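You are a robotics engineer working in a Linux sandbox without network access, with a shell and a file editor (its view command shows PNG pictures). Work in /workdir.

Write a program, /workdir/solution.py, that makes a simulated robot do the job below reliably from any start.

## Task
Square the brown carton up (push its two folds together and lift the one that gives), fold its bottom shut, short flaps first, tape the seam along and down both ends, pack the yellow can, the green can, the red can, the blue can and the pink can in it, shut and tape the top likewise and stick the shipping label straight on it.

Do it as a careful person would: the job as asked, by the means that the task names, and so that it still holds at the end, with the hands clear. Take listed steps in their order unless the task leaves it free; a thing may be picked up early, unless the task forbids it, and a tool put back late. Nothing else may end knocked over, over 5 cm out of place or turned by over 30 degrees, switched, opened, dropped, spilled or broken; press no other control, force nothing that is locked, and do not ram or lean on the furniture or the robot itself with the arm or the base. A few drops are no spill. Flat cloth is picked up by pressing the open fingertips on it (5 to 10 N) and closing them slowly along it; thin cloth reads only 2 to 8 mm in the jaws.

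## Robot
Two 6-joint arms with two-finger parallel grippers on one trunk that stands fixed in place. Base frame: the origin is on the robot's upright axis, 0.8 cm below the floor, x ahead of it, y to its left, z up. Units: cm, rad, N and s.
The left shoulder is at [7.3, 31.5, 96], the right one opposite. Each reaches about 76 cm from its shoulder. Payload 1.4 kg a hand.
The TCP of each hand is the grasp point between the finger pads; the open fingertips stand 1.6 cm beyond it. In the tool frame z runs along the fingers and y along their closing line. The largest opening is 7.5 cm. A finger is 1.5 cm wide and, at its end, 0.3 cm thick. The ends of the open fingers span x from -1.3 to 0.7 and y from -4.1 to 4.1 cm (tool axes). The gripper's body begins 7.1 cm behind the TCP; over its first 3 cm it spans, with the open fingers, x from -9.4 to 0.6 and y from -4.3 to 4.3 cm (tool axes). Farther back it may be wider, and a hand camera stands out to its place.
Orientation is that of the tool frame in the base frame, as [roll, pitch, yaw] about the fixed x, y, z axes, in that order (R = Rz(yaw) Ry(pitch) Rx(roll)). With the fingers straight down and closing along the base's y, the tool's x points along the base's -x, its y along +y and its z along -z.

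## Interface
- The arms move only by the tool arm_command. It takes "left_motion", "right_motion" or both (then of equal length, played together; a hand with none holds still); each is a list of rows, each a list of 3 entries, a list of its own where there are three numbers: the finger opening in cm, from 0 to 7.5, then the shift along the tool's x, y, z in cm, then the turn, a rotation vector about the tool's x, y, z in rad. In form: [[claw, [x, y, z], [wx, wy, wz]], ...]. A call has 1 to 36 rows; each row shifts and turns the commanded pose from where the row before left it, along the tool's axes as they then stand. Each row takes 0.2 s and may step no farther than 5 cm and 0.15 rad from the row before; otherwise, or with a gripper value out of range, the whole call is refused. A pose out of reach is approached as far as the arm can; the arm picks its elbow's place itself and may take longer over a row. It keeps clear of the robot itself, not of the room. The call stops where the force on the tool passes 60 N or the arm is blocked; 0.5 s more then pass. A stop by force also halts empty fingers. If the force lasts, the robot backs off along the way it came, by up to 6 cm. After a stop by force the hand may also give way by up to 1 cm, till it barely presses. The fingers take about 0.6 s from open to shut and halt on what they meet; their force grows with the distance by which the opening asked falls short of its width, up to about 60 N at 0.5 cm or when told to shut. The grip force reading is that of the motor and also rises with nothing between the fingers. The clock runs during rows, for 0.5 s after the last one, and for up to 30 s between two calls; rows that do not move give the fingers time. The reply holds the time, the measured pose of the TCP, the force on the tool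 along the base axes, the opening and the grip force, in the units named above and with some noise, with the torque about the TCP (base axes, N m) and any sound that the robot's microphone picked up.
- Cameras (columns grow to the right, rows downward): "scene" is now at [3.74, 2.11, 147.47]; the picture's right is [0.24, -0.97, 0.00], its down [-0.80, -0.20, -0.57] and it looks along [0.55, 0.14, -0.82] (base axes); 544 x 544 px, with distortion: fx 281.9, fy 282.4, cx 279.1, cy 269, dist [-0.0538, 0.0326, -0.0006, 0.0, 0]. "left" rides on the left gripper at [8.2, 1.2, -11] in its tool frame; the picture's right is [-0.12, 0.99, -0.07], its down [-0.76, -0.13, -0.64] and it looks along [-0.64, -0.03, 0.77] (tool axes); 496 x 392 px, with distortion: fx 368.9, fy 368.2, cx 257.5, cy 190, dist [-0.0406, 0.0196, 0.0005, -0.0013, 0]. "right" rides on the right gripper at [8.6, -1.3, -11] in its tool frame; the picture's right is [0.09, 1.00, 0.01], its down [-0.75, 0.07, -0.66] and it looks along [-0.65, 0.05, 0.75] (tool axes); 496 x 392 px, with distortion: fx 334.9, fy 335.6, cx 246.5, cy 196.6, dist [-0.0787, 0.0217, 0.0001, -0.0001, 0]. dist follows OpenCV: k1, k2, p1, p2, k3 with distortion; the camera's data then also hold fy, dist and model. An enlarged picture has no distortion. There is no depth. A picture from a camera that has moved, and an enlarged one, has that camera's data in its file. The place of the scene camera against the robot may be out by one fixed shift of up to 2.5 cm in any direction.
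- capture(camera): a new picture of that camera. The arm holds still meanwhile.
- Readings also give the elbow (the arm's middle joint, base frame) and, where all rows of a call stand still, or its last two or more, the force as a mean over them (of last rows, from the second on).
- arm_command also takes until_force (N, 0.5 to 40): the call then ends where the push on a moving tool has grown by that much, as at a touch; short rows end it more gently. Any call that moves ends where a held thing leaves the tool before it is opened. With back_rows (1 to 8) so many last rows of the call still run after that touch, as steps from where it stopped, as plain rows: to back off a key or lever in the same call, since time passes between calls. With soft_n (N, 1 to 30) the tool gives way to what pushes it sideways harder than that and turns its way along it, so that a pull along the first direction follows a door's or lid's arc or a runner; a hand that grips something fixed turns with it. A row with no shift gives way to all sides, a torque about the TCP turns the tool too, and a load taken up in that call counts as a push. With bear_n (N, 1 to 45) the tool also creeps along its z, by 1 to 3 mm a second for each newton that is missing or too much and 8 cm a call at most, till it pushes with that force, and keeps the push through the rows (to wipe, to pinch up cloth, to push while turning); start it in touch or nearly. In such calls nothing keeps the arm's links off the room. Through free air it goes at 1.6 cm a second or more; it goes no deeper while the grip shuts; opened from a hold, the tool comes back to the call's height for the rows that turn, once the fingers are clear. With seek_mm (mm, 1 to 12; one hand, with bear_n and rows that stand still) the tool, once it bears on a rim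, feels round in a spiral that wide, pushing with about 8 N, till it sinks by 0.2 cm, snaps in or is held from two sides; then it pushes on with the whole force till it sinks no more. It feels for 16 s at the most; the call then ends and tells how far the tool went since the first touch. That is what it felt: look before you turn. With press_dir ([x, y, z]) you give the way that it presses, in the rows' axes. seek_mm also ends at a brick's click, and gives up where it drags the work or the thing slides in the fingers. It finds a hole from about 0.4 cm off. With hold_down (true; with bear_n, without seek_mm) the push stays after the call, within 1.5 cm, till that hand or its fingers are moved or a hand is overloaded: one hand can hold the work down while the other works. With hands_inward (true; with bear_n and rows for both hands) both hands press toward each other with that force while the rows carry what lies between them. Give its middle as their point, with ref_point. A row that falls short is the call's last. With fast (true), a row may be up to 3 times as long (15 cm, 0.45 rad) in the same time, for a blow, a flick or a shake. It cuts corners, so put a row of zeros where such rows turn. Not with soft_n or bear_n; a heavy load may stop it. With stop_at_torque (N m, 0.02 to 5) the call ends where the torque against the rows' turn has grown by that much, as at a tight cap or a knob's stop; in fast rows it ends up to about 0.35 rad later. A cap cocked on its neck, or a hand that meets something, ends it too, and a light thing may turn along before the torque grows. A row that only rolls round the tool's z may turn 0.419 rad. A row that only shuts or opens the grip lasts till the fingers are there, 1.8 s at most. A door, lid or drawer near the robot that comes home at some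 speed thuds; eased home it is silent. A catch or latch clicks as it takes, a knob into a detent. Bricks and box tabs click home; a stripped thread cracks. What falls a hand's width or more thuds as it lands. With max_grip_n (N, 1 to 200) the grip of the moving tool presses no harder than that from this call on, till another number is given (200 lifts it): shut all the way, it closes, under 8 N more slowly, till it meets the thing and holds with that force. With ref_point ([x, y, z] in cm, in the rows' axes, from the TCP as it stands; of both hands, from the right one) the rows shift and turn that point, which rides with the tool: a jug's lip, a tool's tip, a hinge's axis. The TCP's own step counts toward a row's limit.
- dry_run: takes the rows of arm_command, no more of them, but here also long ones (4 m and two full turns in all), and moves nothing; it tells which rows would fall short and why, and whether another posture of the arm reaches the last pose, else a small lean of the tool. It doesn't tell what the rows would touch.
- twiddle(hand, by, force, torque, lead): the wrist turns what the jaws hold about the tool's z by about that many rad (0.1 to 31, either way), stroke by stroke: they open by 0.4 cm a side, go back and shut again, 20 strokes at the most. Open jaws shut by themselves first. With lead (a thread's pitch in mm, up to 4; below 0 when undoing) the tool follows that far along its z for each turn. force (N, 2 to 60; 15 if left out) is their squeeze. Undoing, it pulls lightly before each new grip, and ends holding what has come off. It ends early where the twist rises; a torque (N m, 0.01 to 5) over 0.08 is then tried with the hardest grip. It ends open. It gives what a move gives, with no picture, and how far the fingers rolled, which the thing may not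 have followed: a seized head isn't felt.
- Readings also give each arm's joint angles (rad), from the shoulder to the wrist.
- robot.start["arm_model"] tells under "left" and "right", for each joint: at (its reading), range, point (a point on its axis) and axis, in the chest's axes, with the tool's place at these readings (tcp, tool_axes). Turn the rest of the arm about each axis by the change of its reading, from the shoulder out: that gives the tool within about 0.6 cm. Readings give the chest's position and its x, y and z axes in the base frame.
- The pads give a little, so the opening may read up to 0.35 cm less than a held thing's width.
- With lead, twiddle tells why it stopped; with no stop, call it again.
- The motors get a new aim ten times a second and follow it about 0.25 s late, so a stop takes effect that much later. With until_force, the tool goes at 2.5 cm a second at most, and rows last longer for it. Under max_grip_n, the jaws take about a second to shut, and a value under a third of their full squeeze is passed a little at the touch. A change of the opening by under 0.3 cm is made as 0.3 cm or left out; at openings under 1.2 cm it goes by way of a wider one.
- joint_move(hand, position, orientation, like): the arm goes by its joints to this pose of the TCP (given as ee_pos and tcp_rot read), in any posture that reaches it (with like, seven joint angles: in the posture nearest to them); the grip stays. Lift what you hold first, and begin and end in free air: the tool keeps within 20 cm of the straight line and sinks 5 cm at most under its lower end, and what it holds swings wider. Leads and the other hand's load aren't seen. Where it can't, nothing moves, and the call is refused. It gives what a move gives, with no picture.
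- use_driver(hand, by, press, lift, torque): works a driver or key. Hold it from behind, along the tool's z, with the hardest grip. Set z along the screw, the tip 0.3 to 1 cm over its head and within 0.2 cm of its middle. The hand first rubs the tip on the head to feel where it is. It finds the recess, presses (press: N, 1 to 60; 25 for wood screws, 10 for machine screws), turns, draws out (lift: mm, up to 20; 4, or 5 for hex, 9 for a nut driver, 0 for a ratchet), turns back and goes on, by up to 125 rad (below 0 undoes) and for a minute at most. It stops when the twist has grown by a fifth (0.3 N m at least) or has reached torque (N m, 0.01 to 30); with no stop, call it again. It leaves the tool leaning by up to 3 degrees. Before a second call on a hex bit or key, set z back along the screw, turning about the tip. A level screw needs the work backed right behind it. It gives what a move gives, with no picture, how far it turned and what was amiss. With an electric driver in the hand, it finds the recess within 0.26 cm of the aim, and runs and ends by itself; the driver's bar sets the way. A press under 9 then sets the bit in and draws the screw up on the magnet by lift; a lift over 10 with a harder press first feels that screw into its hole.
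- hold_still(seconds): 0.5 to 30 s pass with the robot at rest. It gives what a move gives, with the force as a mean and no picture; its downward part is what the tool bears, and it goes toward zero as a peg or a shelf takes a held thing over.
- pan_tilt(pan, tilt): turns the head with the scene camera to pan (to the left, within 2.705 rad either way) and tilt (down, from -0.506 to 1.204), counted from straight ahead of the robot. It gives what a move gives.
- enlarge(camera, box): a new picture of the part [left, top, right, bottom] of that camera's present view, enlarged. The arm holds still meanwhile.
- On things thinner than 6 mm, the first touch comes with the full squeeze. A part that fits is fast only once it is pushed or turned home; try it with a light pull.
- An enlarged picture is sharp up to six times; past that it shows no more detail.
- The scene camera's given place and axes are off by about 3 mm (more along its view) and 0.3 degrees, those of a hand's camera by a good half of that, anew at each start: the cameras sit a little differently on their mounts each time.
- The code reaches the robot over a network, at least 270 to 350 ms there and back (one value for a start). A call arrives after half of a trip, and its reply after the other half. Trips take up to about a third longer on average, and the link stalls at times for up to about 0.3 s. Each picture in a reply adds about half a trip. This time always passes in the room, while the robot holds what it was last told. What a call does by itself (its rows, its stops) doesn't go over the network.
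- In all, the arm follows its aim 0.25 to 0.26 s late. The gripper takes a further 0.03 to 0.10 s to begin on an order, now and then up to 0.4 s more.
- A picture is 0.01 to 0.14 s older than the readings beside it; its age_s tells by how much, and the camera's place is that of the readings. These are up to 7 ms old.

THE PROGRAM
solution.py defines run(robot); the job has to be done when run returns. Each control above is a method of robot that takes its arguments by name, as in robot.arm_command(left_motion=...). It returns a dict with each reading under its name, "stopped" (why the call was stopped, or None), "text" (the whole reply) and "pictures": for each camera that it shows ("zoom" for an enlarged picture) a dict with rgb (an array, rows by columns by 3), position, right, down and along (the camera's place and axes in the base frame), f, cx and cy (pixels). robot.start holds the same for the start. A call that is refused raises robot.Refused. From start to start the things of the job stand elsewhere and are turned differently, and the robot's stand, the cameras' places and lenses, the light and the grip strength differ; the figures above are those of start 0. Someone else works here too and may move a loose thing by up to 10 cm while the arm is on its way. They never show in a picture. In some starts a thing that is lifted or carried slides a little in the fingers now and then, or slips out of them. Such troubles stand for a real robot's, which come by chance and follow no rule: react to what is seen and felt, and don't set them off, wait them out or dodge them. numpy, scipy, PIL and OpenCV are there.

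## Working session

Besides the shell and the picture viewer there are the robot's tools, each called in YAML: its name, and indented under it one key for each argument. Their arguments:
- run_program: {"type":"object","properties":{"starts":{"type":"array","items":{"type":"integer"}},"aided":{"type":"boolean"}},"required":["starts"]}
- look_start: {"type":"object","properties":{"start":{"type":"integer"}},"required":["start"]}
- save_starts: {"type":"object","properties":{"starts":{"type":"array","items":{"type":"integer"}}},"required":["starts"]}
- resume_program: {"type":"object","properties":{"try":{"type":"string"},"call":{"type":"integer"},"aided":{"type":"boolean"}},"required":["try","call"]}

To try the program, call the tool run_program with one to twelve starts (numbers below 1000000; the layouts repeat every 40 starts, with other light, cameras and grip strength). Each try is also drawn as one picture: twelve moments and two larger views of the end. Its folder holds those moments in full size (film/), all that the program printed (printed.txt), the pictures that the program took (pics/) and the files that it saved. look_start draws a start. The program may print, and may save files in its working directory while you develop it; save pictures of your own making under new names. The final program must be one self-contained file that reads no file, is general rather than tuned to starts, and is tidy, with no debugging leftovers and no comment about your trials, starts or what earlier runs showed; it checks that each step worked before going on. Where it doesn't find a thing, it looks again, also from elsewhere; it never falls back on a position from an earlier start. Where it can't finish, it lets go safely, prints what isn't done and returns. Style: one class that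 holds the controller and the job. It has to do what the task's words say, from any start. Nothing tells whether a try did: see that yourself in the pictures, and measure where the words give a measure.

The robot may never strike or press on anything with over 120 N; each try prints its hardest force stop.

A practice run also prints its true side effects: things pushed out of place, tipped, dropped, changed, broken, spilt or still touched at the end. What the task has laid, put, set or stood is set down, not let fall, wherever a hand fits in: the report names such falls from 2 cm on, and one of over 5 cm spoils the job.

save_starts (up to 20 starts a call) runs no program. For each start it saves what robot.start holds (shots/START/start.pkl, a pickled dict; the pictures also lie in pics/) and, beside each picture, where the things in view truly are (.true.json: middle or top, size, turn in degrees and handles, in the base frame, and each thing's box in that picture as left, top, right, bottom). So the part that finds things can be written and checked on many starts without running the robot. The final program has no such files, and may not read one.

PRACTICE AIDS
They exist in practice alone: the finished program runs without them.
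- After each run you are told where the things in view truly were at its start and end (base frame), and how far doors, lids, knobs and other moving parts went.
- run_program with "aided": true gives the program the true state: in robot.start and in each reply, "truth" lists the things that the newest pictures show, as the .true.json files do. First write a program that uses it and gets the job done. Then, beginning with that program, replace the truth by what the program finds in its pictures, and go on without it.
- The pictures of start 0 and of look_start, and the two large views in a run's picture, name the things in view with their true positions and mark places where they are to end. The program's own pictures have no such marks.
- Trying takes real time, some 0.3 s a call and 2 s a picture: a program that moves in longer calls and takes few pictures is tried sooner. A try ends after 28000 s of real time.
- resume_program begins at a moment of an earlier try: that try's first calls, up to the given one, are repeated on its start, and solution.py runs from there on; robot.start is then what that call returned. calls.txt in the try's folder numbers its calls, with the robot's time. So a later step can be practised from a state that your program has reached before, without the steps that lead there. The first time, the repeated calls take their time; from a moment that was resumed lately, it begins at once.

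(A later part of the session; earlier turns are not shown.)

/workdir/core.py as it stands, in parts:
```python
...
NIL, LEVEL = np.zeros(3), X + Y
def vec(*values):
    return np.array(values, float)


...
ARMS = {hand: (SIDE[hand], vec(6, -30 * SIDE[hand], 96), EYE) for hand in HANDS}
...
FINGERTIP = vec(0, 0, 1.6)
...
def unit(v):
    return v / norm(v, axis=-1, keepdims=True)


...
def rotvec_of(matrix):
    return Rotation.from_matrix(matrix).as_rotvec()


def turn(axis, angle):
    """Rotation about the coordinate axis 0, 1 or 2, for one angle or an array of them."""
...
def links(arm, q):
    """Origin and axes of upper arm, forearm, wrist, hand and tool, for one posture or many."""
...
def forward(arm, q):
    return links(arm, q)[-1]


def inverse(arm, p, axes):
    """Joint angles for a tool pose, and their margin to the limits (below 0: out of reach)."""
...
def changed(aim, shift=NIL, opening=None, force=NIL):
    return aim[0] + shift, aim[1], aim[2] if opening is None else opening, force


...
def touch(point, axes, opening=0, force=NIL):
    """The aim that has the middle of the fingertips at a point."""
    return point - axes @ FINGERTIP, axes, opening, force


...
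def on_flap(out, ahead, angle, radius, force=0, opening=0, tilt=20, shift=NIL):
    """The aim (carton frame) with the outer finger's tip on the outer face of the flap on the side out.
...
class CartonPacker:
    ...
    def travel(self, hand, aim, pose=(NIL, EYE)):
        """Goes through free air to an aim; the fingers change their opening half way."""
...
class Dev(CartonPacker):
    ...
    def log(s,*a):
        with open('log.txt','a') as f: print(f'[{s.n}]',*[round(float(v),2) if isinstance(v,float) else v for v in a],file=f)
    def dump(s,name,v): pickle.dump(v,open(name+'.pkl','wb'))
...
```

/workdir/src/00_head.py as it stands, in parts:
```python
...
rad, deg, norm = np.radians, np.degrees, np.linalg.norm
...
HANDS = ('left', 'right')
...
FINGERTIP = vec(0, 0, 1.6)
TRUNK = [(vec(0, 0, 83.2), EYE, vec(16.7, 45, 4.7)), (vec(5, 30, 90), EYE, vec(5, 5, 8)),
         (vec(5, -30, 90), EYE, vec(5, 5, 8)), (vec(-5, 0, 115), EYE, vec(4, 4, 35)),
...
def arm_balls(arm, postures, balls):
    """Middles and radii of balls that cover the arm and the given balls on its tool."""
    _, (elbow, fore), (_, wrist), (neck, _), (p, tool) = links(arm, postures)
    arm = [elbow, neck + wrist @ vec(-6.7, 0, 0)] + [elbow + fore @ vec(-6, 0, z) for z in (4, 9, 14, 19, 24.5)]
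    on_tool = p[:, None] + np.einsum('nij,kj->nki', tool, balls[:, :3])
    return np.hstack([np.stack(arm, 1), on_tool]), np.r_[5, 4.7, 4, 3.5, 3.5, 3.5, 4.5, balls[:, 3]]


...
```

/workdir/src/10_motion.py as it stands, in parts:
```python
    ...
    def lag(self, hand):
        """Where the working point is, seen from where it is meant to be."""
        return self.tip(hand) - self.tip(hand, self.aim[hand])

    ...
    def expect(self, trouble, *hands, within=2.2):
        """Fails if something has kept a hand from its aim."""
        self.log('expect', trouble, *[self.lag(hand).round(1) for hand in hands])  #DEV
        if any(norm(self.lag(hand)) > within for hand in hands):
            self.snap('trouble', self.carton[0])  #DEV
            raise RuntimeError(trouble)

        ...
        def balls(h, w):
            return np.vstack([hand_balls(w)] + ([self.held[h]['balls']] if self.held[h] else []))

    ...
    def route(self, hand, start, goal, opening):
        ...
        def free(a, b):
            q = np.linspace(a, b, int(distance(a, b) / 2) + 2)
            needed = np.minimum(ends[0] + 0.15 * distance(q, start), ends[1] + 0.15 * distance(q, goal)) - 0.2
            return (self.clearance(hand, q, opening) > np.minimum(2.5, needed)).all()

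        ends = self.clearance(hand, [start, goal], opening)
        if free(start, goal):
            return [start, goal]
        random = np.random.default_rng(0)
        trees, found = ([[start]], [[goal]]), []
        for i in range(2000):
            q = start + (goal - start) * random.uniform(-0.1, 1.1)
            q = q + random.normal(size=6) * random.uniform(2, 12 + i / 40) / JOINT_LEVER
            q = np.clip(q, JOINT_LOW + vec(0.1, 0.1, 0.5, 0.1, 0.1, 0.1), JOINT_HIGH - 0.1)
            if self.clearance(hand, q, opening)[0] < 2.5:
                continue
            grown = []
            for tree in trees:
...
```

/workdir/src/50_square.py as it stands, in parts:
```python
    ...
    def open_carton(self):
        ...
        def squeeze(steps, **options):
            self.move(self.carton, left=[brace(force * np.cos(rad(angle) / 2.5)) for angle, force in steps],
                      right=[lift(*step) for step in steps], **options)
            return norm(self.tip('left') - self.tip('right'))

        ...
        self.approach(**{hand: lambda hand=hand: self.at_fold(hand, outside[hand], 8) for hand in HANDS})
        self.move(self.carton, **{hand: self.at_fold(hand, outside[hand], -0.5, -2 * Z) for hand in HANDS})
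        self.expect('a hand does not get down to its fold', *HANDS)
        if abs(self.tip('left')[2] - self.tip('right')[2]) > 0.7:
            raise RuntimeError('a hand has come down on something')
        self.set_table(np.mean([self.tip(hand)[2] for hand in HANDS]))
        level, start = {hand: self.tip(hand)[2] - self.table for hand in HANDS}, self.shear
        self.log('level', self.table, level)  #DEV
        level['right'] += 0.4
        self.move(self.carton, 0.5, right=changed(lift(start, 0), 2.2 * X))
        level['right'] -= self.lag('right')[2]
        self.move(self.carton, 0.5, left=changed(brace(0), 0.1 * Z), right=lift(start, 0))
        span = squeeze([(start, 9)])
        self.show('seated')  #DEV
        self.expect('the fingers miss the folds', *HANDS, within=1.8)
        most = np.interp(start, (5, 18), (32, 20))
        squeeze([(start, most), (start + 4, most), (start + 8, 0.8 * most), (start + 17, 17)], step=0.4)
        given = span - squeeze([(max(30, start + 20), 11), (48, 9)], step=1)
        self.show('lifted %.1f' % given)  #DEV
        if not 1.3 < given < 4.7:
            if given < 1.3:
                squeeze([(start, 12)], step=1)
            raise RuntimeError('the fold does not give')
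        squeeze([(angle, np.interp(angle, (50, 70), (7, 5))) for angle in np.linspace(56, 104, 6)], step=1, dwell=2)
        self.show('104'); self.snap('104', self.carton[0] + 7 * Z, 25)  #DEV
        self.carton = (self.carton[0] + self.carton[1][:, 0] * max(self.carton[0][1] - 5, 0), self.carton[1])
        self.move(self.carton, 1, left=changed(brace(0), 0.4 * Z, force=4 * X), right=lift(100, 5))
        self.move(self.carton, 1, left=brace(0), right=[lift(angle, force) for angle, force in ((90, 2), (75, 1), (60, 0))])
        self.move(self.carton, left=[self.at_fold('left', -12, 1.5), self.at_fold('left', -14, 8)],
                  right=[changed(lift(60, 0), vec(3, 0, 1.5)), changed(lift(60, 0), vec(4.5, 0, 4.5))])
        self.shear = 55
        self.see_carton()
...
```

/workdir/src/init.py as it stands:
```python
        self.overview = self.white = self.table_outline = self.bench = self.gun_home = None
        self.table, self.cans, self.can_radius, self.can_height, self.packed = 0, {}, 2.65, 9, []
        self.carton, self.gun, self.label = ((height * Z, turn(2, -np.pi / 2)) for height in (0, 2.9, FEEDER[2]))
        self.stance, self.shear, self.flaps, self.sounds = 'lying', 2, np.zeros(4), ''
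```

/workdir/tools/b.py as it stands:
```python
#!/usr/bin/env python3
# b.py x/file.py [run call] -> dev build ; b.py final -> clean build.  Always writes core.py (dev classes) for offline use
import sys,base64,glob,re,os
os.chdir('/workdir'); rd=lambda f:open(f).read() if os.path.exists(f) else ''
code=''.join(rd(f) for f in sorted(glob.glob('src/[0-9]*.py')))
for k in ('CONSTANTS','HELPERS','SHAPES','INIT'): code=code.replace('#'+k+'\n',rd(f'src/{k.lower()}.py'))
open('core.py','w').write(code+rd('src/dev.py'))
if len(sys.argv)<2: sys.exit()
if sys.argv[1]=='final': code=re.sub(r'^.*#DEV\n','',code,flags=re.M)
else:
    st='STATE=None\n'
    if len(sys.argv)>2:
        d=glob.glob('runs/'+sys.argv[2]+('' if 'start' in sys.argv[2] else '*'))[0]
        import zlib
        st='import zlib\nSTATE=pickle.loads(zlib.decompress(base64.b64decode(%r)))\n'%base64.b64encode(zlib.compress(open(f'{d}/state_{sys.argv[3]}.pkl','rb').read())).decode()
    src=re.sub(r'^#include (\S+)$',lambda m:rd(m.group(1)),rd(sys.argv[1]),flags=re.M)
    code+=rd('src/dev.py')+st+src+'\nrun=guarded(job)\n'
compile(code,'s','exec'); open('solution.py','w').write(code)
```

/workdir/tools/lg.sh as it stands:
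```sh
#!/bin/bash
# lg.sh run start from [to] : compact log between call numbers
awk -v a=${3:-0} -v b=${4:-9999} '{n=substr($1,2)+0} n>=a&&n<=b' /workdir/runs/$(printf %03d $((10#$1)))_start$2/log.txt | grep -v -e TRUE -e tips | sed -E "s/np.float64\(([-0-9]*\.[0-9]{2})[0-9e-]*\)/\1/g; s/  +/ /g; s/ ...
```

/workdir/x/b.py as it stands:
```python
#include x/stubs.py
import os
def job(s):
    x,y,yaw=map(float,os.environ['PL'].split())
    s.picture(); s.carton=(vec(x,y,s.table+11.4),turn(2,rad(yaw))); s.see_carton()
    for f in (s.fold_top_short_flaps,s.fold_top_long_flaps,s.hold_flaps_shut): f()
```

```bash
cd /workdir; W=150 tools/lg.sh 104 225 425 900 | grep "SET\|CARRY\|TROUB\|FAIL\|skip\|gripped\|STOP" | head -50
```

```text
[427] CARRY 110 [-0.5 0.87 0]
[430] gripped | l [57.1 40.9 75.3] lag [-0 -0 -0.4] F [-0 -0 1] w 5.5
[435] SET [42.6, 35.9, 76.1] 90 -151.0 [42 36 76.27] [-0.23 -0.09 -0.3]
[436] CARRY 45 [0 0 1]
[439] gripped | l [41.3 36.8 75.7] lag [-0.2 -0 -0.1] F [0 -0 -0] w 5.52
[444] SET [42.5, 40.1, 77.7] 0 81.0 [42 40 77.96] [-0.03 -0.03 0.01]
[445] CARRY -45 [-1 0 0]
[449] gripped | l [41.7 40.4 78.6] lag [-0.3 -0 -0.3] F [1 0 -0] w 5.48
[454] SET [58.0, 38.0, 76.1] 90 90.0 [58 38 76.27] [-0.12 0.12 -0]
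[458] CARRY -45 [0 0 1]
[461] gripped | l [56.3 38 75.5] lag [-0.2 0 -0.3] F [-1 -0 1] w 5.5
[466] SET [50.4, 36.2, 77.7] 0 -79.0 [50 36 77.96] [0.02 0.1 0.23]
[467] CARRY 55 [0 1 0]
[471] gripped | l [50.2 35.4 78.7] lag [-0.2 -0.1 -0.2] F [-1 0 1] w 5.52
[476] SET [64.0, 34.1, 76.1] 90 1.0 [62 34 76.27] [0.51 0.21 0.26]
[480] CARRY -63 [0 0 1]
[483] gripped | l [63.5 35.1 75.6] lag [-0.2 0.2 -0.2] F [-0 -0 0] w 5.57
[488] SET [50.5, 32.2, 77.7] 0 -49.0 [50 32 77.96] [0.15 0.22 0.12]
[489] CARRY -45 [-0.71 -0.71 0]
[493] gripped | l [50.2 31.8 78.7] lag [-0.1 -0 -0.2] F [0 0 0] w 5.5
[498] SET [36.0, 41.7, 76.1] 91 -43.0 [36 42 76.27] [-0.66 -0.15 -0.3]
[502] CARRY -63 [0 0 1]
[505] gripped | l [35 40.7 75.7] lag [-0 -0.4 -0] F [1 1 -3] w 5.48
[510] SET [42.8, 42.5, 77.7] 0 -50.0 [42 42 77.96] [0.27 0.36 0.18]
[511] skip (45, 45)
[515] gripped | l [42.3 42.3 79.3] lag [-0.2 -0 -0.3] F [0 -0 0] w 5.5
[525] SET [37.6, 14.3, 78.4] 0 -88.0 [37.53 13.96 77.96] [-0.29 0.15 -0.6]
```

```bash
cd /workdir; for f in runs/10[01]_start*/log.txt; do grep -h "seated\|lifted\|TROUBLE the f\|level" $f | sed 's/  */ /g; s/F \[[^]]*\]//g; s/w [0-9.]*//g; s/np.float64//g' | awk -v n=$(echo $f | sed 's/.*start//; s/\/.*//') '/level/{printf "\n%s T%s ", n, $3} /seated/{s=$0; gsub(/.*seated/,"",s); gsub(/\| [lr] \[[^]]*\]/,"",s); printf "%s", s} /lifted/{printf " L%s",$3} /TROUBLE/{printf " FAIL"}'; done | cut -c1-150; cat src/55_fold.py | sed -n 150,253p
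```

```text
176 T75.5   lag [-0.5 -2.8 0.9]    lag [-0.7 2.8 1.5]   L3.4
176 T75.08   lag [-0. -0.6 0.2]    lag [ 0.3 -0. 0.8]   L5.9 FAIL
176 T75.12   lag [-0.1 -0.7 0.1]    lag [-0.1 -0. 0.9]   L7.3 FAIL
176 T75.29   lag [-0. -0.4 0.2]    lag [1.2 0.4 0.8]   L7.5 FAIL
181 T74.09   lag [-0.1 0. 0.2]    lag [-0.1 0.1 0.2]   L3.2
182 T73.01   lag [0. 0. 0.1]    lag [-0.2 0.2 0. ]   L3.3
183 T74.5   lag [-0.1 -0. 0.2]    lag [-0. 0. 0.1]   L3.3
184 T74.45   lag [-0.1 -0. 0.1]    lag [-0.2 0.1 0.1]   L3.1
185 T73.47   lag [0.1 0.2 0.2]    lag [-0.2 0.4 0.2]   L3.3
186 T73.78   lag [-0.1 -0. 0. ]    lag [0. 0. 0.2]   L3.1
189 T73.76   lag [-0.5 -0.1 0.5]    lag [-0.1 -0. -0.1]   L3.3
190 T73.54   lag [-0.1 0. 0.2]    lag [-0.2 0.1 0.1]   L3.4 FAIL FAIL FAIL
191 T73.14   lag [ 0.2 -0.3 0.2]    lag [-0.2 -0. -0. ]   L3.1
193 T73.81   lag [-0. 0.1 0.1]    lag [-0.2 0.2 0.2]   L3.4
195 T74.32   lag [-0.4 -0.1 0.2]    lag [-0.1 0.2 -0. ]   L3.5
196 T73.21   lag [ 0. -0.1 0.1]    lag [ 0.2 0.1 -0. ]   L3.2
197 T74.26   lag [-0.3 -0.2 0.1]    lag [-0.1 0.1 0. ]   L3.2
198 T74.7   lag [-0. -0.1 0.1]    lag [-0.1 0.1 -0.1]   L3.1
199 T74.81   lag [-0.1 -0.2 0.1]    lag [-0.3 -0. -0.2]   L3.1
216 T74.91   lag [-0.3 -2.3 0.6]    lag [-1.4 3.7 1.5]   FAIL
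216 T74.89   lag [-0.3 -2.6 0.7]    lag [-1.8 3.3 1.2]   FAIL
216 T74.88   lag [-0.1 -0.2 0.1]    lag [-0.1 0.1 -0.1]   L3.2
225 T73.58   lag [-0.2 -2.6 1. ]    lag [-0.4 2.8 1.7]   FAIL
225 T73.52   lag [-0.1 -0.2 0.1]    lag [-0.3 0. -0.1]   L3.2
231 T73.38   lag [0.2 0.2 0.2]    lag [-0.2 0.3 0.1]   L3.1

    def turn_carton_over(self):
        """Lifts it between a left fingertip, as the pivot, and the open right fingers, which roll it round."""
        def hold(hand, height, roll, tilt, force=11, gap=0):
            wall = (WIDTH + BOARD) / 2 + gap
            if hand == 'left':
                way = turn(1, -rad(np.interp(height, (12, 29), (20, 60)))) @ -Z
                return touch(vec(0, wall, height), frame(0.4 * way - Y, -X - way[0] * Z), 0, -force * Y)
            axes = turn(0, -rad(tilt)) @ turn(1, rad(roll + 12)) @ frame(Y, X)
            return touch(vec(0, -wall - 1.7 * np.sin(rad(tilt)), height), axes, 3.2, force * Y)

        def room(pose):
            arms = [self.balls_at(hand, *[placed(pose, hold(hand, *w)) for w in landing]) for hand in HANDS]
            return min(1, *[gap for balls in arms for gap in self.gaps(balls, 'carton').values()])

        if self.stance == 'upright':
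            return
        start, top, end, down = 11.4, 29, 7.3, (-(HEIGHT + FLAP) * Z, EYE)
        landing = [(end, 180, 16), (end, 180, 16, 0), (end + 0.5, 180, 18, 0, 1.5), (end + 6, 180, 20, 0, 4)]
        self.approach(**{hand: lambda hand=hand: placed(down, hold(hand, start + 2, 22, 18, 0, 4)) for hand in HANDS})
        foot = (self.carton[0] + down[0], self.carton[1])
        goal = max(((self.bench + vec(x, y, 0), turn(2, rad(-16))) for x in (0, 2) for y in (0, 3, -2, 6)), key=room)
        self.move_both(foot, hold, [(start, 10, 15, 0, 2), (start, 0, 15, 0), (start, 0, 15)], step=0.7, dwell=1)
        self.show('squeezed')  #DEV
        self.move_both(foot, hold, [(20, 0, 8)])
        self.move_both(goal, hold, [(top, roll, 0) for roll in range(0, 181, 30)])
        self.show('rolled'); self.snap('rolled', goal[0] + 29 * Z)  #DEV
        self.stance, self.flaps = 'upright', np.zeros(4)
        self.carton, self.shear = (goal[0] + (HEIGHT + BOARD) * Z, goal[1]), 180 - self.shear
        self.move_both(goal, hold, [(13, 180, 8)])
        self.expect('the carton has slid in the hands', *HANDS)
        self.move_both(goal, hold, landing, step=0.7)
        self.see_carton()

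    def clasp(self, pose, hand, gap=0, force=0, rise=0):
        """The aim with shut fingers against a long wall of the packed carton, bearing some of its weight."""
        out, lean = -SIDE[hand] * Y, vec(0.1 + 0.3 * SIDE[hand] * yaw_of(pose), 0, -0.34)
        return placed(pose, touch(out * ((WIDTH + BOARD) / 2 + gap) + (rise - 3.5) * Z, frame(lean - out, 0.3 * Z - X),
                                  0, force * (0.22 * Z - out)))

    def slide_carton(self, goal):
        """Takes the packed carton between both hands and leads it to a pose."""
        def move(pose, *waypoints):
            self.move_both((NIL, EYE), partial(self.clasp, pose), waypoints, step=1)

        if apart(self.carton, goal) < 2:
            return
        self.approach(**{hand: lambda hand=hand: placed(undone(self.carton), self.clasp(self.carton, hand, 3, 0, 3))
                         for hand in HANDS})
        move(self.carton, (1.7,), (0,), (0, 12))
        self.move(step=1, **{hand: [self.clasp(between(self.carton, goal, t), hand, 0, 12) for t in (0.3, 0.6, 1)]
                             for hand in HANDS})
        self.catch_up()
        move(goal, (0, 12), (0,), (1,), (2.5, 0, 4))
        self.carton = goal
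        self.see_carton()
        if apart(self.carton, goal) > 3:
            raise RuntimeError('the carton does not follow the hands')

    def fold_top_short_flaps(self):
        """Folds one after the other onto the cans, and leaves one left fingertip on each, since they spring back."""
        def near(angle, radius=5.4, force=0, tilt=25):
            return on_flap(-X, 0.45 * Y, angle, radius, force, 4, tilt)

        def far(angle, radius=5.3, force=0):
            return on_flap(X, -0.3 * Y, angle, radius, force, 4, np.clip(angle / 5, 0, 12) - radius)

        def bridge(angle):
            return on_flap(X, -0.55 * Y, angle, 6.9, 0, 7.5, 0, 2.5 * Y)

        self.flaps[:2] = self.flaps[:2].clip(0, 50)
        down = np.clip(90 + 8 * (HEIGHT - 2 * BOARD - 0.5 - self.can_height), 95, 104)
        self.approach(left=lambda: far(-12, 9.5), right=lambda: near(-12, 9.5))
        self.move(self.carton, left=[far(-24, 3.2), far(min(self.flaps[1], 30), 3)], right=[near(-14), near(self.flaps[0])])
        self.crease('right', 0, near, down, 0.18)
        self.move(self.carton, left=[far(-24, 3.2), far(-16, 5.5)], right=pressing(near(down, 5), 17))
        self.flaps[0] = down
        self.see_carton()
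        self.move(self.carton, left=far(self.flaps[1]))
        self.crease('left', 1, far, down)
        self.move(self.carton, left=[far(a) for a in SPRINGING] + [bridge(35)], right=pressing(near(down, 5, 0, 40), 7))
        self.flaps[1] = 52
        self.see_carton()
        self.move(self.carton, 0.6, left=[bridge(a) for a in np.linspace(40, down, 6)] + [pressing(bridge(down), 17)])
        self.expect('the short flaps do not go down', 'left')
        self.move(self.carton, right=[changed(near(down, 5, 0, 40), way) for way in (NIL, vec(-4, -1, 2), vec(-7, -2, 10))])
        self.flaps[:2] = down
        self.see_carton()

    def fold_first_top_long_flap(self):
        """Once it is creased, it keeps the short flaps down, so that the left hand can leave them."""
        def right(angle, radius=None, force=0):
            return on_flap(-Y, 0.25 * X, angle, radius or np.interp(angle, (60, 90), (5.5, 5)), force, 3.2,
                           np.interp(angle, (70, 90), (50, 38)))

        self.travel('right', right(-15, 9.3), self.carton)
        self.move(self.carton, right=[right(-12), right(max(self.flaps[2], 0))])
        self.crease('right', 2, right, 92)
        self.snap('long', self.carton[0])  #DEV
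        hold = self.aim['left']
        self.move(left=[changed(hold), changed(hold, 10 * Z + 3 * self.carton[1][:, 1])], right=pressing(self.aim['right'], 9))
        self.move(self.carton, right=self.letting_up('right', 5))
        self.flaps[:3] = 90, 90, 48
        self.see_carton()
```

```bash
cd /workdir; grep -h -B1 -A1 "would meet" runs/10[01]_start*/log.txt | cut -c1-330 | head -24; grep TROUBLE runs/10[01]_start*/log.txt | sed 's/runs.//; s/.log.txt//' | cut -c1-110 | grep -v "start176\|start198\|start216"; cat tools/selfit.py | cut -c1-220
```

```text
[458] CHECKPOINT splayed t 938.8
[460] TEXT right hand out of reach, approached as far as the arm can: row 14 (row 14: the arm would meet the other arm; short by 0.8 cm and 0.087 rad)
[461] TROUBLE a move failed: out of reach
[464] TEXT right hand out of reach, approached as far as the arm can: row 2 (row 2: the arm would meet the other arm; short by 1.0 cm and 0.0 rad)
[468] LEANT 12.29
--
[486] CHECKPOINT splayed t 993.8
[488] TEXT right hand out of reach, approached as far as the arm can: row 14 (row 14: the arm would meet the other arm; short by 0.5 cm and 0.052 rad)
[489] TROUBLE a move failed: out of reach
[492] TEXT right hand out of reach, approached as far as the arm can: row 1 (row 1: the arm would meet the other arm; short by 0.7 cm and 0.0 rad)
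[496] LEANT 13.64
--
[514] CHECKPOINT splayed t 1048.2
[516] TEXT right hand out of reach, approached as far as the arm can: row 14 (row 14: the arm would meet the other arm; short by 0.6 cm and 0.052 rad)
[517] TROUBLE a move failed: out of reach
[517] FAILED | a move failed: out of reach
[520] TEXT right hand out of reach, approached as far as the arm can: row 2 (row 2: the arm would meet the other arm; short by 1.2 cm and 0.0 rad)
[524] LEANT 13.77
--
[497] see carton [ 41.5   0.3  84.9 -18.   94.   90.   90.   90.   90. ] 0.26 T bt90 ft90 lt90 lw87 rt90
[503] TEXT right hand out of reach, approached as far as the arm can: row 1 (row 1: the arm would meet the other arm; short by 0.8 cm and 0.017 rad)
[504] TROUBLE a move failed: out of reach
[507] TEXT right hand out of reach, approached as far as the arm can: row 1 (row 1: the arm would meet the other arm; short by 0.5 cm and 0.0 rad)
[511] LEANT 16.56
100_start181:[523] TROUBLE the label could not be taken
100_start181:[560] TROUBLE the label could not be taken
100_start181:[601] TROUBLE the label could not be taken
100_start184:[538] TROUBLE the label could not be taken
100_start184:[579] TROUBLE the label could not be taken
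100_start184:[621] TROUBLE the label could not be taken
100_start185:[320] TROUBLE the red can is out of reach
100_start185:[333] TROUBLE there is no free spot for the red can
100_start185:[345] TROUBLE there is no free spot for the red can
100_start185:[357] TROUBLE there is no free spot for the red can
100_start191:[171] TROUBLE the flat carton does not slide
100_start191:[223] TROUBLE the flat carton does not slide
100_start191:[275] TROUBLE the flat carton does not slide
100_start191:[368] TROUBLE a short flap does not fold
100_start191:[396] TROUBLE a short flap does not fold
100_start191:[432] TROUBLE a short flap does not fold
101_start193:[293] TROUBLE the yellow can slipped out of the hand
101_start225:[142] TROUBLE the fingers miss the folds
101_start225:[411] TROUBLE the pink can slipped out of the hand
101_start225:[449] TROUBLE the pink can could not be gripped
101_start225:[486] TROUBLE the pink can could not be gripped
101_start225:[523] TROUBLE the pink can could not be gripped
101_start231:[504] TROUBLE a move failed: out of reach
101_start231:[541] TROUBLE the label could not be taken
101_start231:[556] TROUBLE the right arm does not reach
import sys; sys.path.insert(0,"/workdir/tools"); from selfc import *
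from scipy.optimize import least_squares
# balls: (link, x,y,z,r, finger sign)
def frames(h,a):
    L=links(ARMS[h],inverse(ARMS[h],*a[:2])[0]); return [(L[1][0],L[1][1]),(L[3][0],L[2][1]),L[4]]
init=[(0,-6,0,z,2.8,0) for z in (9,14,19,22)]+[(0,-6,y,24.5,3.5,0) for y in (-2,2)]+[(1,-6.7,y,z,3,0) for y in (-1.5,1.5) for z in (-3,1)]+[(1,-4,0,0,3,0)]
init+=[(2,-4.4,0,-13,3,0),(2,-4.4,0,-17,3.5,0),(2,8.6,0,-11.7,1.5,0),(2,-1.7,2,-9,2,0),(2,-1.7,-2,-9,2,0),(2,-7,2,-9,2,0),(2,-7,-2,-9,2,0)]
for sg in (1,-1): init+=[(2,-.3,0,.8,.4,sg),(2,-1,0,-1.5,.6,sg),(2,-1.8,.4*sg,-4.3,1.4,sg),(2,-5,.6*sg,-6,1.5,sg)]
init=np.array(init,float); K=init[:,0].astype(int)
def pack(S):
    O=[]
    for k,h in enumerate(HANDS):
        Fr=[frames(h,s[k]) for s in S]; O.append((np.array([[f[0] for f in x] for x in Fr])[:,K],np.array([[f[1] for f in x] for x in Fr])[:,K],np.array([s[k][2] for s in S])))
    return O
def gaps(x,O):
    b=x.reshape(-1,4); P=[]
    for k,(p,A,w) in enumerate(O):
        loc=b[None,:,:3]+(w[:,None]/2*init[:,5])[...,None]*Y; loc[:,13,1]+=(1.2,-1.3)[k]*0
        P.append(p+np.einsum('nkij,nkj->nki',A,loc))
    return norm(P[0][:,:,None]-P[1][:,None],axis=-1)-b[:,3][:,None]-b[:,3]
if __name__=='__main__':
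    OB,OF=pack(B),pack(F); x0=init[:,1:5].ravel()
    f=lambda x:np.r_[gaps(x,OB).min((1,2)),np.minimum(gaps(x,OF).min((1,2)),0),0.25*(x-x0)]
    r=least_squares(f,x0,loss='soft_l1',f_scale=0.5,max_nfev=25); np.save('/workdir/tools/selfit.npy',r.x)
    print(np.c_[K,r.x.reshape(-1,4)].round(1)); print(np.percentile(r.fun[:len(B)],[0,1,5,25,50,75,95,99,100]))
```

```bash
cd /workdir; grep -l dry_run x/*.py | tail -3; cat $(ls -t $(grep -l dry_run x/*.py) | head -1) | cut -c1-250; cat tools/selfc.py | cut -c1-250
```

```text
x/dry.py
def job(s):
    s.overview=s.picture()
    s.travel('right',touch(vec(33,-33,92),downward(-np.pi/2,0),4))
    def rows(h,poses):
        p,A=s.commanded[h]; R=[]
        for q,B,w,_ in poses: R.append([float(w),((q-p)@A).tolist(),rotvec_of(A.T@B).tolist()]); p,A=q,B
        return R
    for yaw,y,w,roll in product((-88,-110,-65),(-37,-45),(5.5,4),(0,10,20)):
        g=changed(s.gun_grasp(1),opening=w); g=(g[0],turn(0,-rad(roll))@g[1],*g[2:]); o=[]
        for z in (0,3,6):
            a=[placed((vec(x,y,77+z),turn(2,rad(yaw))),g) for x in (33,15)]
            t=s.robot.dry_run(right_motion=rows('right',a))['text']; m=re.search(r'row 2: (.*?); short by ([\d.]+)',t)
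            b=changed(a[1],float(m[2])*X) if m else a[1]; P,r=s.balls_at('right',b); gp=np.array([box_gap(P,B)-r for B in TRUNK])
            o.append(f"{b[0][0]:.1f} {m[1][-4:] if m else t[:30]} {gp.min():.1f} {[int(v) for v in np.unravel_index(gp.argmin(),gp.shape)]} |")
        s.log(yaw,y,w,roll,*o)
import sys; sys.path.insert(0,"/workdir/tools"); from o import *
import re,collections
D=pickle.load(open('/workdir/runs/096_start18/dry.pkl','rb'))
B=[];F=[]
for l,r0,r,t in D:
    m=re.match(r'right hand would fall short: row 2 \(row 2: the arm would meet the other arm; short by ([\d.]+) cm',t)
    if m: B.append((l,changed(r,unit(r0[0]-r[0])*float(m[1])),norm(r0[0]-r[0]),float(m[1])))
    elif t.startswith('every'): F.append((l,r))
def G(l,r):
    (P,a),(Q,b)=(arm_balls(ARMS[h],inverse(ARMS[h],*x[:2])[0][None],hand_balls(x[2])) for h,x in zip(HANDS,(l,r)))
    return norm(P[0][:,None]-Q[0],axis=-1)-a[:,None]-b
N='elbow wristm f4 f9 f14 f19 f24 body13 neck17 cam bracket tip f1 f2 f3 b1 b2 tip f1 f2 f3 b1 b2'.split()
if __name__=='__main__':
    S=collections.defaultdict(list)
    for l,r,*_ in B:
        g=G(l,r); i,j=np.unravel_index(g.argmin(),g.shape); S[tuple(sorted((N[i],N[j])))].append(g.min())
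    for k,v in sorted(S.items(),key=lambda kv:-len(kv[1]))[:24]: print(k,len(v),np.percentile(v,[0,25,50,75,100]).round(1))
    print(np.percentile(sum(S.values(),[]),[0,5,25,50,75,95,99,100]), np.percentile([G(*f).min() for f in F],[0,5,25,50,100]))
    print([(round(b[2],1),b[3]) for b in B[:14]])
```

```bash
cd /workdir; cat > x/dry2.py <<'E'
def job(s):
    s.travel('left',on_flap(X,-0.3*Y,-12,9.5,0,4,-9.5),s.carton)
    s.travel('right',(*forward(s.arm['right'],vec(0.8,-0.3,1.9,0.4,1.57,0)),0,NIL))
    def rows(h,poses):
        p,A=s.commanded[h]; R=[]
        for q,B,w,_ in poses: R.append([float(w),((q-p)@A).tolist(),rotvec_of(A.T@B).tolist()]); p,A=q,B
        return R
    ql=inverse(ARMS['left'],*s.commanded['left'])[0]; L=links(ARMS['left'],ql); D=[]; R=np.random.default_rng(1)
    s.log(ql,s.reading['left_joint angles'],s.reading['left_elbow'],L[1][0])
    while len(D)<500:
        k=R.integers(3); t=L[0][0]+L[0][1]@vec(0,0,R.uniform(10,26)) if k==0 else L[1][0]+L[1][1]@vec(R.uniform(-9,3),0,R.uniform(-4,8)) if k==1 else L[1][0]+L[1][1]@vec(R.uniform(-9,0),0,R.uniform(5,25))
        h=np.arctan2(t[1]+30,t[0]-6); A=turn(2,h+R.uniform(-.5,.7))@turn(1,R.uniform(1,2.4))@turn(2,R.uniform(-1.5,1.5))
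        w=R.choice([0,7.5]); b=touch(t,A,w); a=changed(b,-16*unit(A[:,2]+(w>0)*R.normal(size=3)*.8))
        if min(inverse(ARMS['right'],*x[:2])[1] for x in (a,b))<0.1: continue
        D.append(((*s.commanded['left'],4,NIL),a,b,s.robot.dry_run(right_motion=rows('right',[a,b]))['text']))
    s.dump('dry',D)
E
python3 tools/b.py x/dry2.py 101_start216 458
```

```text
(no output)
```

resume_program:
  try: "101_start216"
  call: 458

```text
start 216: the program ran to its end; ended at 1099 s after 502 calls; force stops 0; side effects: none; picture: runs/105_start216/film.png
truly, at the start (base frame, cm): yellow can middle [31.2, 44.3, 79.1], turned 76.0 degrees; brown carton inside top [45.0, 18.4, 82.7], turned -84.0 degrees; green can middle [47.8, 35.2, 79.1], turned 11.0 degrees; red can middle [67.5, 46.1, 79.1], turned 113.0 degrees; blue can middle [65.7, 28.0, 79.1], turned -128.0 degrees; pink can middle [44.9, 42.0, 79.1], turned 171.0 degrees; brown carton back bottom flap middle [42.2, 3.0, 75.9], turned to 0.0 degrees (shut 90.0, open 0.0); brown carton front bottom flap middle [40.6, 17.9, 75.0], turned to 0.0 degrees (shut 90.0, open 0.0); brown carton back wall middle [51.5, 4.0, 75.9], turned to 178.0 degrees (shut 90.0, open 0.0); brown carton left bottom flap middle [40.6, 20.9, 75.7], turned to 0.0 degrees (shut 90.0, open 0.0); brown carton left wall middle [49.6, 21.9, 75.7], turned to 2.0 degrees (shut 90.0, open 0.0); brown carton back top flap middle [60.9, 5.0, 75.9], turned to 0.0 degrees (shut 90.0, open 0.0); red tape gun middle [49.7, -25.0, 77.7], turned -112.0 degrees; brown carton front top flap middle [59.2, 19.9, 75.0], turned to 0.0 degrees (shut 90.0, open 0.0); brown carton left top flap middle [58.5, 22.9, 75.7], turned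 to 0.0 degrees (shut 90.0, open 0.0)
truly, at the end (base frame, cm): brown carton middle [42.8, -2.7, 80.6], turned -176.0 degrees; yellow can middle [48.4, 2.1, 79.8], turned 111.0 degrees; brown carton inside top [42.3, 5.0, 75.6], turned -176.0 degrees; green can middle [41.9, 1.3, 79.4], turned 85.0 degrees; red can middle [34.8, 0.8, 79.8], turned -53.0 degrees; blue can middle [45.1, 9.4, 79.8], turned -14.0 degrees; pink can middle [37.6, 8.6, 79.8], turned 116.0 degrees; brown carton left top flap middle [52.7, 5.7, 89.6], turned to -0.9 degrees (shut 90.0, open 0.0); brown carton back top flap middle [41.2, 12.7, 90.0], turned to -1.4 degrees (shut 90.0, open 0.0); brown carton front top flap middle [42.8, -2.7, 90.0], turned to -1.2 degrees (shut 90.0, open 0.0); brown carton left wall middle [52.7, 5.7, 80.6], turned to 87.4 degrees (shut 90.0, open 0.0); brown carton back wall middle [41.2, 12.6, 80.6], turned to 92.6 degrees (shut 90.0, open 0.0); brown carton left bottom flap middle [48.9, 5.3, 75.4], turned to 89.9 degrees (shut 90.0, open 0.0); brown carton right top flap middle [31.4, 4.3, 89.6], turned to 0.9 degrees (shut 90.0, open 0.0); brown carton front bottom flap middle [42.6, 1.1, 75.0], turned to 90.1 degrees (shut 90.0, open 0.0); brown carton back bottom flap middle [41.4, 8.8, 75.0], turned to 90.2 degrees (shut 90.0, open 0.0)
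truly, parts that move: brown carton back bottom flap turns from 90 (shut) to 0 (open) degrees: 0 at the start, -13.7 to 90.5 on the way, 90.2 at the end; brown carton front bottom flap turns from 90 (shut) to 0 (open) degrees: 0 at the start, -11.5 to 90.5 on the way, 90.1 at the end; brown carton back wall turns from 90 (shut) to 0 (open) degrees: 178 at the start, 45 to 178 on the way, 92.6 at the end; brown carton left bottom flap turns from 90 (shut) to 0 (open) degrees: 0 at the start, -0.4 to 161.6 on the way, 89.9 at the end; brown carton left wall turns from 90 (shut) to 0 (open) degrees: 2 at the start, 2 to 135 on the way, 87.4 at the end; brown carton back top flap turns from 90 (shut) to 0 (open) degrees: 0 at the start, -13 to 2.8 on the way, -1.4 at the end; brown carton front top flap turns from 90 (shut) to 0 (open) degrees: 0 at the start, -13.4 to 3.1 on the way, -1.2 at the end; brown carton left top flap turns from 90 (shut) to 0 (open) degrees: 0 at the start, -0.9 to 0.2 on the way, -0.9 at the end
```

```bash
cd /workdir; cat runs/105*/log.txt | cut -c1-250; sed 's/096_start18/105_start216/' tools/selfc.py > /tmp/sc.py; cat >> /tmp/sc.py <<'E'
    L=links(ARMS['left'],inverse(ARMS['left'],*B[0][0][:2])[0])
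    P=np.array([(r[0]+r[1]@FINGERTIP-L[1][0])@L[1][1] for l,r,d,sh in B if r[2]==0 and sh<15.5]); print(P[np.argsort(P[:,2])][::6].round(1).tolist())
E
python3 /tmp/sc.py | cut -c1-1200
```

```text
[460] [ 0.49  0.88  0.62  1.29  1.37 -1.02] [0.49, 0.874, 0.0, 0.614, 1.3, 1.384, -1.011] [25.59, 19.5, 112.9] [ 25.79  19.53 112.77]
[460] CHECKPOINT end t 944.9
('elbow', 'tip') 143 [-3.1  0.8  1.5  2.8  5.6]
('f4', 'tip') 74 [-1.9  2.7  3.7  4.4  5.1]
('f9', 'tip') 50 [-2.   0.2  0.7  1.4  3.9]
('f14', 'tip') 40 [-2.1 -0.4  0.2  0.5  1.7]
('f19', 'tip') 27 [-2.1  0.1  0.4  0.8  2. ]
('f24', 'tip') 22 [-1.3  0.4  0.7  0.9  1.9]
('elbow', 'f1') 16 [-1.3  3.3  4.   4.3  8. ]
('elbow', 'f3') 11 [-0.8 -0.   2.2  3.2  4. ]
('elbow', 'f2') 10 [-1.4  1.1  3.2  6.1  9. ]
('b2', 'elbow') 7 [1.6 2.3 3.  4.  6.2]
('cam', 'elbow') 5 [0.5 1.3 3.  6.4 7. ]
('f1', 'f9') 5 [-1.9 -0.5 -0.1  1.5  2.7]
('neck17', 'tip') 4 [-2.6 -2.  -1.5 -1.  -0.6]
('f1', 'f19') 2 [0.1 0.2 0.2 0.3 0.4]
('b2', 'f19') 1 [2.5 2.5 2.5 2.5 2.5]
('b2', 'f3') 1 [-1.5 -1.5 -1.5 -1.5 -1.5]
('f19', 'wristm') 1 [-0.9 -0.9 -0.9 -0.9 -0.9]
('elbow', 'wristm') 1 [-0.2 -0.2 -0.2 -0.2 -0.2]
('b2', 'f14') 1 [3.3 3.3 3.3 3.3 3.3]
('b1', 'elbow') 1 [3.3 3.3 3.3 3.3 3.3]
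('f1', 'f14') 1 [0.3 0.3 0.3 0.3 0.3]
('f3', 'f9') 1 [2.5 2.5 2.5 2.5 2.5]
('cam', 'f4') 1 [2.1 2.1 2.1 2.1 2.1]
('f14', 'f2') 1 [-1.8 -1.8 -1.8 -1.8 -1.8]
[-3.06 -1.39  0.28  1.27  3.22  4.84  6.34  9.03] [-2.58 -2.43 -0.98 -0.52  1.55]
[(np.float64(16.0), 5.7), (np.float64(16.0), 10.4), (np.float64(16.0), 3.0), (np.float64(16.0), 10.1), (np.float64(16.0), 3.0), (np.float64(16.0), 5.0), (np.float64(16.0), 7.8), (np.float64(16.0), 10.2), (np.float64(16.0), 1.9), (np.float64(16.0), 5.6), (np.float64(16.0), 5.7), (np.float64(16.0), 4.0), (np.float64(16.0), 5.3), (np.float64(16.0), 4.5)]
[[7.2, -3.8, -12.2], [7.8, -4.0, -10.9], [6.7, -4.2, -9.2], [5.6, -3.7, -7.5], [1.5, -4.4, -6.1], [2.4, -5.5, -5.3], [4.7, -5.1, -4.2], [4.1, -7.2, -3.7], [-1.0, -7.2, -3.3], [-2.7, -6.9, -2.5], [5.6, -4.2, -2.0], [-2.2, -7.3, -1.3], [-3.7, -7.9, -0.1], [-1.0, -6.7, 0.5], [-9.3, -5.4, 0.6], [-9.4, -6.1, 1.2], [2.3, -7.2, 1.5], [-3.6, -8.8, 2.0], [-1.5, -8.2, 2.4], [1.4, -4.9, 3.0], [-6.7, -8.5, 3.5], [-0.3, -6.2, 3.9], [-6.6, -8.4, 4.3], [-4.3, -9.0, 4.7], [-4.7, -8.4, 5.8], [-5.0, -8.0, 6.4], [-2.3, -5.9, 6.8], [-2.2, -2.3, 7.5], [-7.5, -3.7, 8.2], [-5.2, -7.2, 8.9], [-7.1, -3.8, 9.8], [-2.7, -8.7, 10.5], [-3.1, -3.1, 11.2], [-2.1, -1.6, 13.5], [-2.5, -3.3, 14.8], [-7.5, -3.4, 15.8], [-3.5, -2.8, 17.0], [-9.6, -2.4, 18.2], [-5.5, -4.3, 20.3], [-4.1, -4.1, 21.5], [-0.4, -1.0, 22.6], [-5.5, -5.4, 24.6]]
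```

```bash
cd /workdir; python3 - <<'E'
import sys; sys.path.insert(0,'tools'); from ed import *
sub('00_head.py',"""    arm = [elbow, neck + wrist @ vec(-6.7, 0, 0)] + [elbow + fore @ vec(-6, 0, z) for z in (4, 9, 14, 19, 24.5)]
    on_tool = p[:, None] + np.einsum('nij,kj->nki', tool, balls[:, :3])
    return np.hstack([np.stack(arm, 1), on_tool]), np.r_[5, 4.7, 4, 3.5, 3.5, 3.5, 4.5, balls[:, 3]]
""","""    parts = (fore, FOREARM_BALLS), ((neck, wrist), WRIST_BALLS), (tool, balls)
    middles = [p[:, None] + np.einsum('nij,kj->nki', axes, part[:, :3]) for (p, axes), part in parts]
    return np.hstack(middles), np.concatenate([part[:, 3] for _, part in parts])
""","_, (elbow, fore), (_, wrist), (neck, _), (p, tool) = links(arm, postures)","_, fore, (_, wrist), (neck, _), tool = links(arm, postures)",
"TRUNK = [","""FOREARM_BALLS = vec((0, 0, 0, 5.5), (-3.5, -4, 3.5, 5), (-3.5, 4, 3.5, 5), (-6, 0, 9, 4), (-6, 0, 14, 3.5),
                    (-6, 0, 19, 3.5), (-6, 0, 24.5, 4.5))
WRIST_BALLS = vec((-6.7, 0, 0, 4.7))
TRUNK = [""")
sub('tools/selfc.py',"'elbow wristm f4 f9 f14 f19 f24","'elbow f4 f4 f9 f14 f19 f24 wristm")
sub('10_motion.py',"        random = np.random.default_rng(0)\n","        random = np.random.default_rng(int(self.reading['t']))\n")
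sub('50_square.py',"level['right'] += 0.4","level['right'] += self.fold_height",
"""        self.expect('the fingers miss the folds', *HANDS, within=1.8)
""","""        if max(norm(self.lag(hand)) for hand in HANDS) > 1.8:
            self.fold_height -= 0.15
            raise RuntimeError('the fingers miss the folds')
""","""                squeeze([(start, 12)], step=1)
""","""                squeeze([(start, 12)], step=1)
                self.fold_height += 0.2
""")
sub('init.py',"        self.stance,","        self.fold_height = 0.3\n        self.stance,")
E
cat tools/fa.sh tools/fakeall.sh | cut -c1-250; grep -n "hands" tools/fake.py | cut -c1-260; sed -n 1,149p src/55_fold.py
```

```text
#!/bin/bash
cd /workdir; tools/fakeall.sh "$@" | sed 's/,\? \?fold_first_top_long_flap:hands: -0.[0-9]*//' | grep -v "^[0-9]* {} \[\]\|^Trying\|^Stopped" | cut -c1-240 | head -16
#!/bin/bash
cd /workdir; echo "$@" | tr ' ' '\n' | xargs -P2 -I{} python3 tools/fake.py 078 {} | grep -v "^The carton" | tr -d "'" | sed 's/stick_label//; s/RuntimeError://; s/FAILED//'
39:            for k,v,lim in (('lean',-round(D.leant),-24 if 'gun' in st.name else -9),('hands',out[:,0].min(),-0.6 if 'bottom_long' in st.name else 0),('body',out[:,1].min(),0.3),('mL',out[:,2].min(),0.015),('mR',out[:,3].min(),0.015),*[(n,min((box_gap(P,b)-
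40:                if v<lim and st.name in os.environ.get('V','').split(): print('  ',st.name,open('/workdir/solution.py').readlines()[st.lineno-1].strip()[:60],k,round(float(v),2),out[out[:,0].argmin(),4:] if k=='hands' else [(i%2,i//2,int(g.argmin())) for i,

    # ------------------------------------------------------------------ folding

    def crease(self, hand, flap, fork, end, give=0.13):
        """Folds a flap by the aims fork(angle, force), while the other hand leans against the push.

        The finger would slide down a stiff flap if it ran ahead, so it waits for it and pushes the harder.
        Give is how far, for each newton, the fingers and the carton yield without the joints showing it.
        """
        def stroke(*angles, dwell=0):
            aims = [placed(self.carton, fork(a, force=force)) for a in angles]
            self.move(step=0.7, dwell=dwell, **{
                hand: [changed(aim, give * aim[3] * LEVEL, force=aim[3]) for aim in aims],
                other: [changed(hold, force=hold[3] - aim[3] * LEVEL) for aim in aims]})
            return (self.lag(other) * LEVEL - self.lag(hand)) @ unit(aims[-1][3])

        other, trouble = OTHER[hand], f'a {"long" if flap > 1 else "short"} flap does not fold'
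        hold, angle, force = self.aim[other], max(self.flaps[flap], 0), 5.5 if flap > 1 else 4.5
        for _ in range(9):
            if angle > 55:
                break
            trail = stroke(angle + 10, angle + 20)
            self.log('crease', round(angle + 20), round(force, 1), round(trail, 1), self.lag(hand).round(1), self.lag(other).round(1))  #DEV
            angle, force = angle + np.clip(20 - 10 * trail, 0, 20), np.clip(force + trail, 3, 10)
        if angle <= 55:
            self.snap('trouble', self.carton[0])  #DEV
            raise RuntimeError(trouble)
        stroke(*np.linspace(angle, end, 6)[1:], dwell=2)
        self.expect(trouble, hand)

    def splay_long_flaps(self):
        """Bends both a little outward, so that the short flaps pass between them.

        For want of reach, the empty carton is rocked toward the robot meanwhile, and it is set down square.
        """
        def pinch(hand, height, opening, angle=0, shear=0):
            out, ahead = -SIDE[hand] * Y, np.sign((self.carton[0] - ARMS[hand][1]) @ self.carton[1][:, 0]) * X
            place, lean = (2, 0.4) if hand == 'left' and not empty else (-6, 1.1)
            flap = (out - out[1] * X * rad(shear) * empty) * WIDTH / 2, rotation(np.cross(Z, out) * rad(angle))
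            return placed(flap, (height * Z + place * ahead, frame(lean * ahead - Z, -ahead), opening, NIL))

        empty = not self.packed
        self.approach(**{hand: lambda hand=hand: pinch(hand, 10.5, 4.5) for hand in HANDS[::-1]})
        self.move_both(self.carton, pinch, [(9.5, 4.5), (6, 4.5)])
        self.grip(0, *HANDS)
        (p, axes), edge, shear = self.carton, vec(0, -WIDTH / 2, -HEIGHT - FLAP), 1.1 * (93 - self.shear)
        rocked = axes @ turn(0, rad(8) * empty)
        self.move_both((p + (axes - rocked) @ edge, rocked), pinch, [(6, 0, 14, shear + 5)], spin=0.06, dwell=1)
        self.snap('splayed', p)  #DEV
        self.move_both(self.carton, pinch, [(6, 0, 3, shear)], spin=0.06)
        self.grip(3, *HANDS)
        self.move_both(self.carton, pinch, [(10.5, 3, 1)])
        self.flaps[2:] = -3

    def fold_bottom_short_flaps(self):
        """Folds both at once, and then so far into the carton that they spring back to level."""
        def fork(hand, angle, radius=LEVER, force=0, opening=3.5):
            return on_flap(SIDE[hand] * X, 0.3 * Y, angle, radius, force, opening)

        def poke(hand, angle, radius=3.6, force=0):
            tilt = np.interp(angle, (100, 140), (13, 3.5))
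            return on_flap(SIDE[hand] * X, 0.3 * Y, angle, radius, force, 0, tilt, -2 * Y)

        self.turn_carton(self.on_bench(-2, 0, -90))
        self.splay_long_flaps()
        self.approach(**{hand: lambda hand=hand: fork(hand, -12, 9.5) for hand in HANDS})
        stroke = [(angle, LEVER, min(angle / 3, 3.8)) for angle in range(0, 101, 5)]
        self.move_both(self.carton, fork, [(-12, 9), (-12,), (-5,), *stroke], step=0.6, dwell=2)
        self.expect('a short flap does not fold', *HANDS)
        self.move_both(self.carton, fork, [(angle, LEVER, 0, 0) for angle in (85, 65, 45)])
        self.move_both(self.carton, poke, [(40, 4.5)])
        self.flaps[:2] = 52
        self.see_carton()
        for deepest in (150, 165, 170):
            angles = np.linspace(55, deepest, 10)
            stroke = [(a, np.interp(a, (105, 135), (4.8, 3.6)), np.interp(a, (55, 90), (0, 4.5))) for a in angles]
            self.move_both(self.carton, poke, stroke, step=1, dwell=2)
            self.expect('a short flap does not go down', *HANDS)
            self.move_both(self.carton, poke, [(a,) for a in angles[::-2]] + [(45, 4.5)])
            self.flaps[:2] = 95
            self.see_carton()
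        self.move_both(self.carton, poke, [(8, 9)])

    def turn_carton(self, goal):
        """Leads the carton by a long flap to a pose."""
        def grasp(hand, side, x, lean, camera):
            flap = side * WIDTH / 2 * Y, turn(0, side * rad(max(self.flaps[2 + (side > 0)], 0)))
            return hand, [placed(flap, (vec(x, 0, z), frame(lean * X - Z, camera * X), 5, NIL)) for z in (11, 10, 6)]

        def reach(choice):
            return self.margin(choice[0], *[placed(pose, choice[1][0]) for pose in poses])

        if apart(self.carton, goal) < 2.5:
            return
        poses = [between(self.carton, goal, t) for t in np.linspace(0, 1, 7)]
        sides = [side for side, angle in zip((-1, 1), self.flaps[2:]) if angle < self.flaps[2:].min() + 15]
        hand, (above, near, pinch) = max(starmap(grasp, product(HANDS, sides, (-5, 5), (-0.5, 0.5), (-1, 1))), key=reach)
        self.park(OTHER[hand])
        self.approach(**{hand: lambda: above})
        self.move(self.carton, **{hand: [near, pinch]})
        self.pinch_flaps(hand)
        self.move(**{hand: [placed(between(self.carton, goal, t), changed(pinch, opening=0)) for t in np.linspace(0, 1, 7)]})
        self.grip(5, hand)
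        self.move(goal, **{hand: above})
        self.carton = goal
        self.see_carton()
        if apart(self.carton, goal) > 6:
            raise RuntimeError('the carton does not follow the hand')

    def pinch_flaps(self, *hands):
        self.grip(0, *hands)
        if not all(0.12 < self.opening(hand) < 1 for hand in hands):
            raise RuntimeError('the fingers missed a flap')

    @staticmethod
    def long_fork(hand, angle, radius=LEVER, force=0, opening=3.5, shift=NIL):
        """The aim for folding the long flap on the hand's own side."""
        tilt, lean = (np.interp(angle, (0, 45), (18, 26)), 0.25) if hand == 'left' else (28, 0.2)
        return on_flap(-SIDE[hand] * Y, lean * X, angle, radius, force, opening, tilt, shift)

    def fold_first_bottom_long_flap(self):
        """The right hand creases its flap while the left one keeps the carton from sliding."""
        if self.flaps[2] > CREASED:
            return
        left, right = (partial(self.long_fork, hand) for hand in HANDS)
        self.approach(left=lambda: left(-10, 9.5), right=lambda: right(-10, 9.5))
        self.move(self.carton, left=[left(-13, 3.5), left(0, 3.5, 0, 2.8)], right=[right(-12), right(max(self.flaps[2], 0))])
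        self.crease('right', 2, right, 95, 0.24)
        self.move(self.carton, 2, left=[left(-16, 3.5), left(-10, 9.5)], right=self.letting_up('right'))
        self.flaps[2] = 48

    def letting_up(self, hand, radius=LEVER):
        """The aims by which a hand lets its long flap spring back, and leaves it."""
        return [self.long_fork(hand, a, radius, 0, 0) for a in SPRINGING] + [self.long_fork(hand, 10, 9, 0, 0)]

    def fold_last_long_flap(self):
        """The left hand creases its flap while the right one presses the other down, which keeps the carton there."""
        if self.flaps[3] > CREASED:
            return
        left, right = (partial(self.long_fork, hand) for hand in HANDS)
        self.approach(left=lambda: left(-10, 9.5), right=lambda: right(10, 9, 0, 0))
        self.move(self.carton, left=left(-12), right=right(20, 3.2, 0, 0))
        self.move(self.carton, 0.8, left=left(max(self.flaps[3], 0)),
                  right=[right(a, 3.2, force, 0) for a, force in ((45, 2), (60, 6), (75, 9), (91, 15))])
        self.crease('left', 3, left, 95, 0.18)
        self.move(self.carton, 2, left=self.letting_up('left'), right=self.letting_up('right', 3.2))
        self.flaps[3] = 48
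        if self.see_carton()[2:].min() < CREASED:
            raise RuntimeError('the long flaps are not creased')
```

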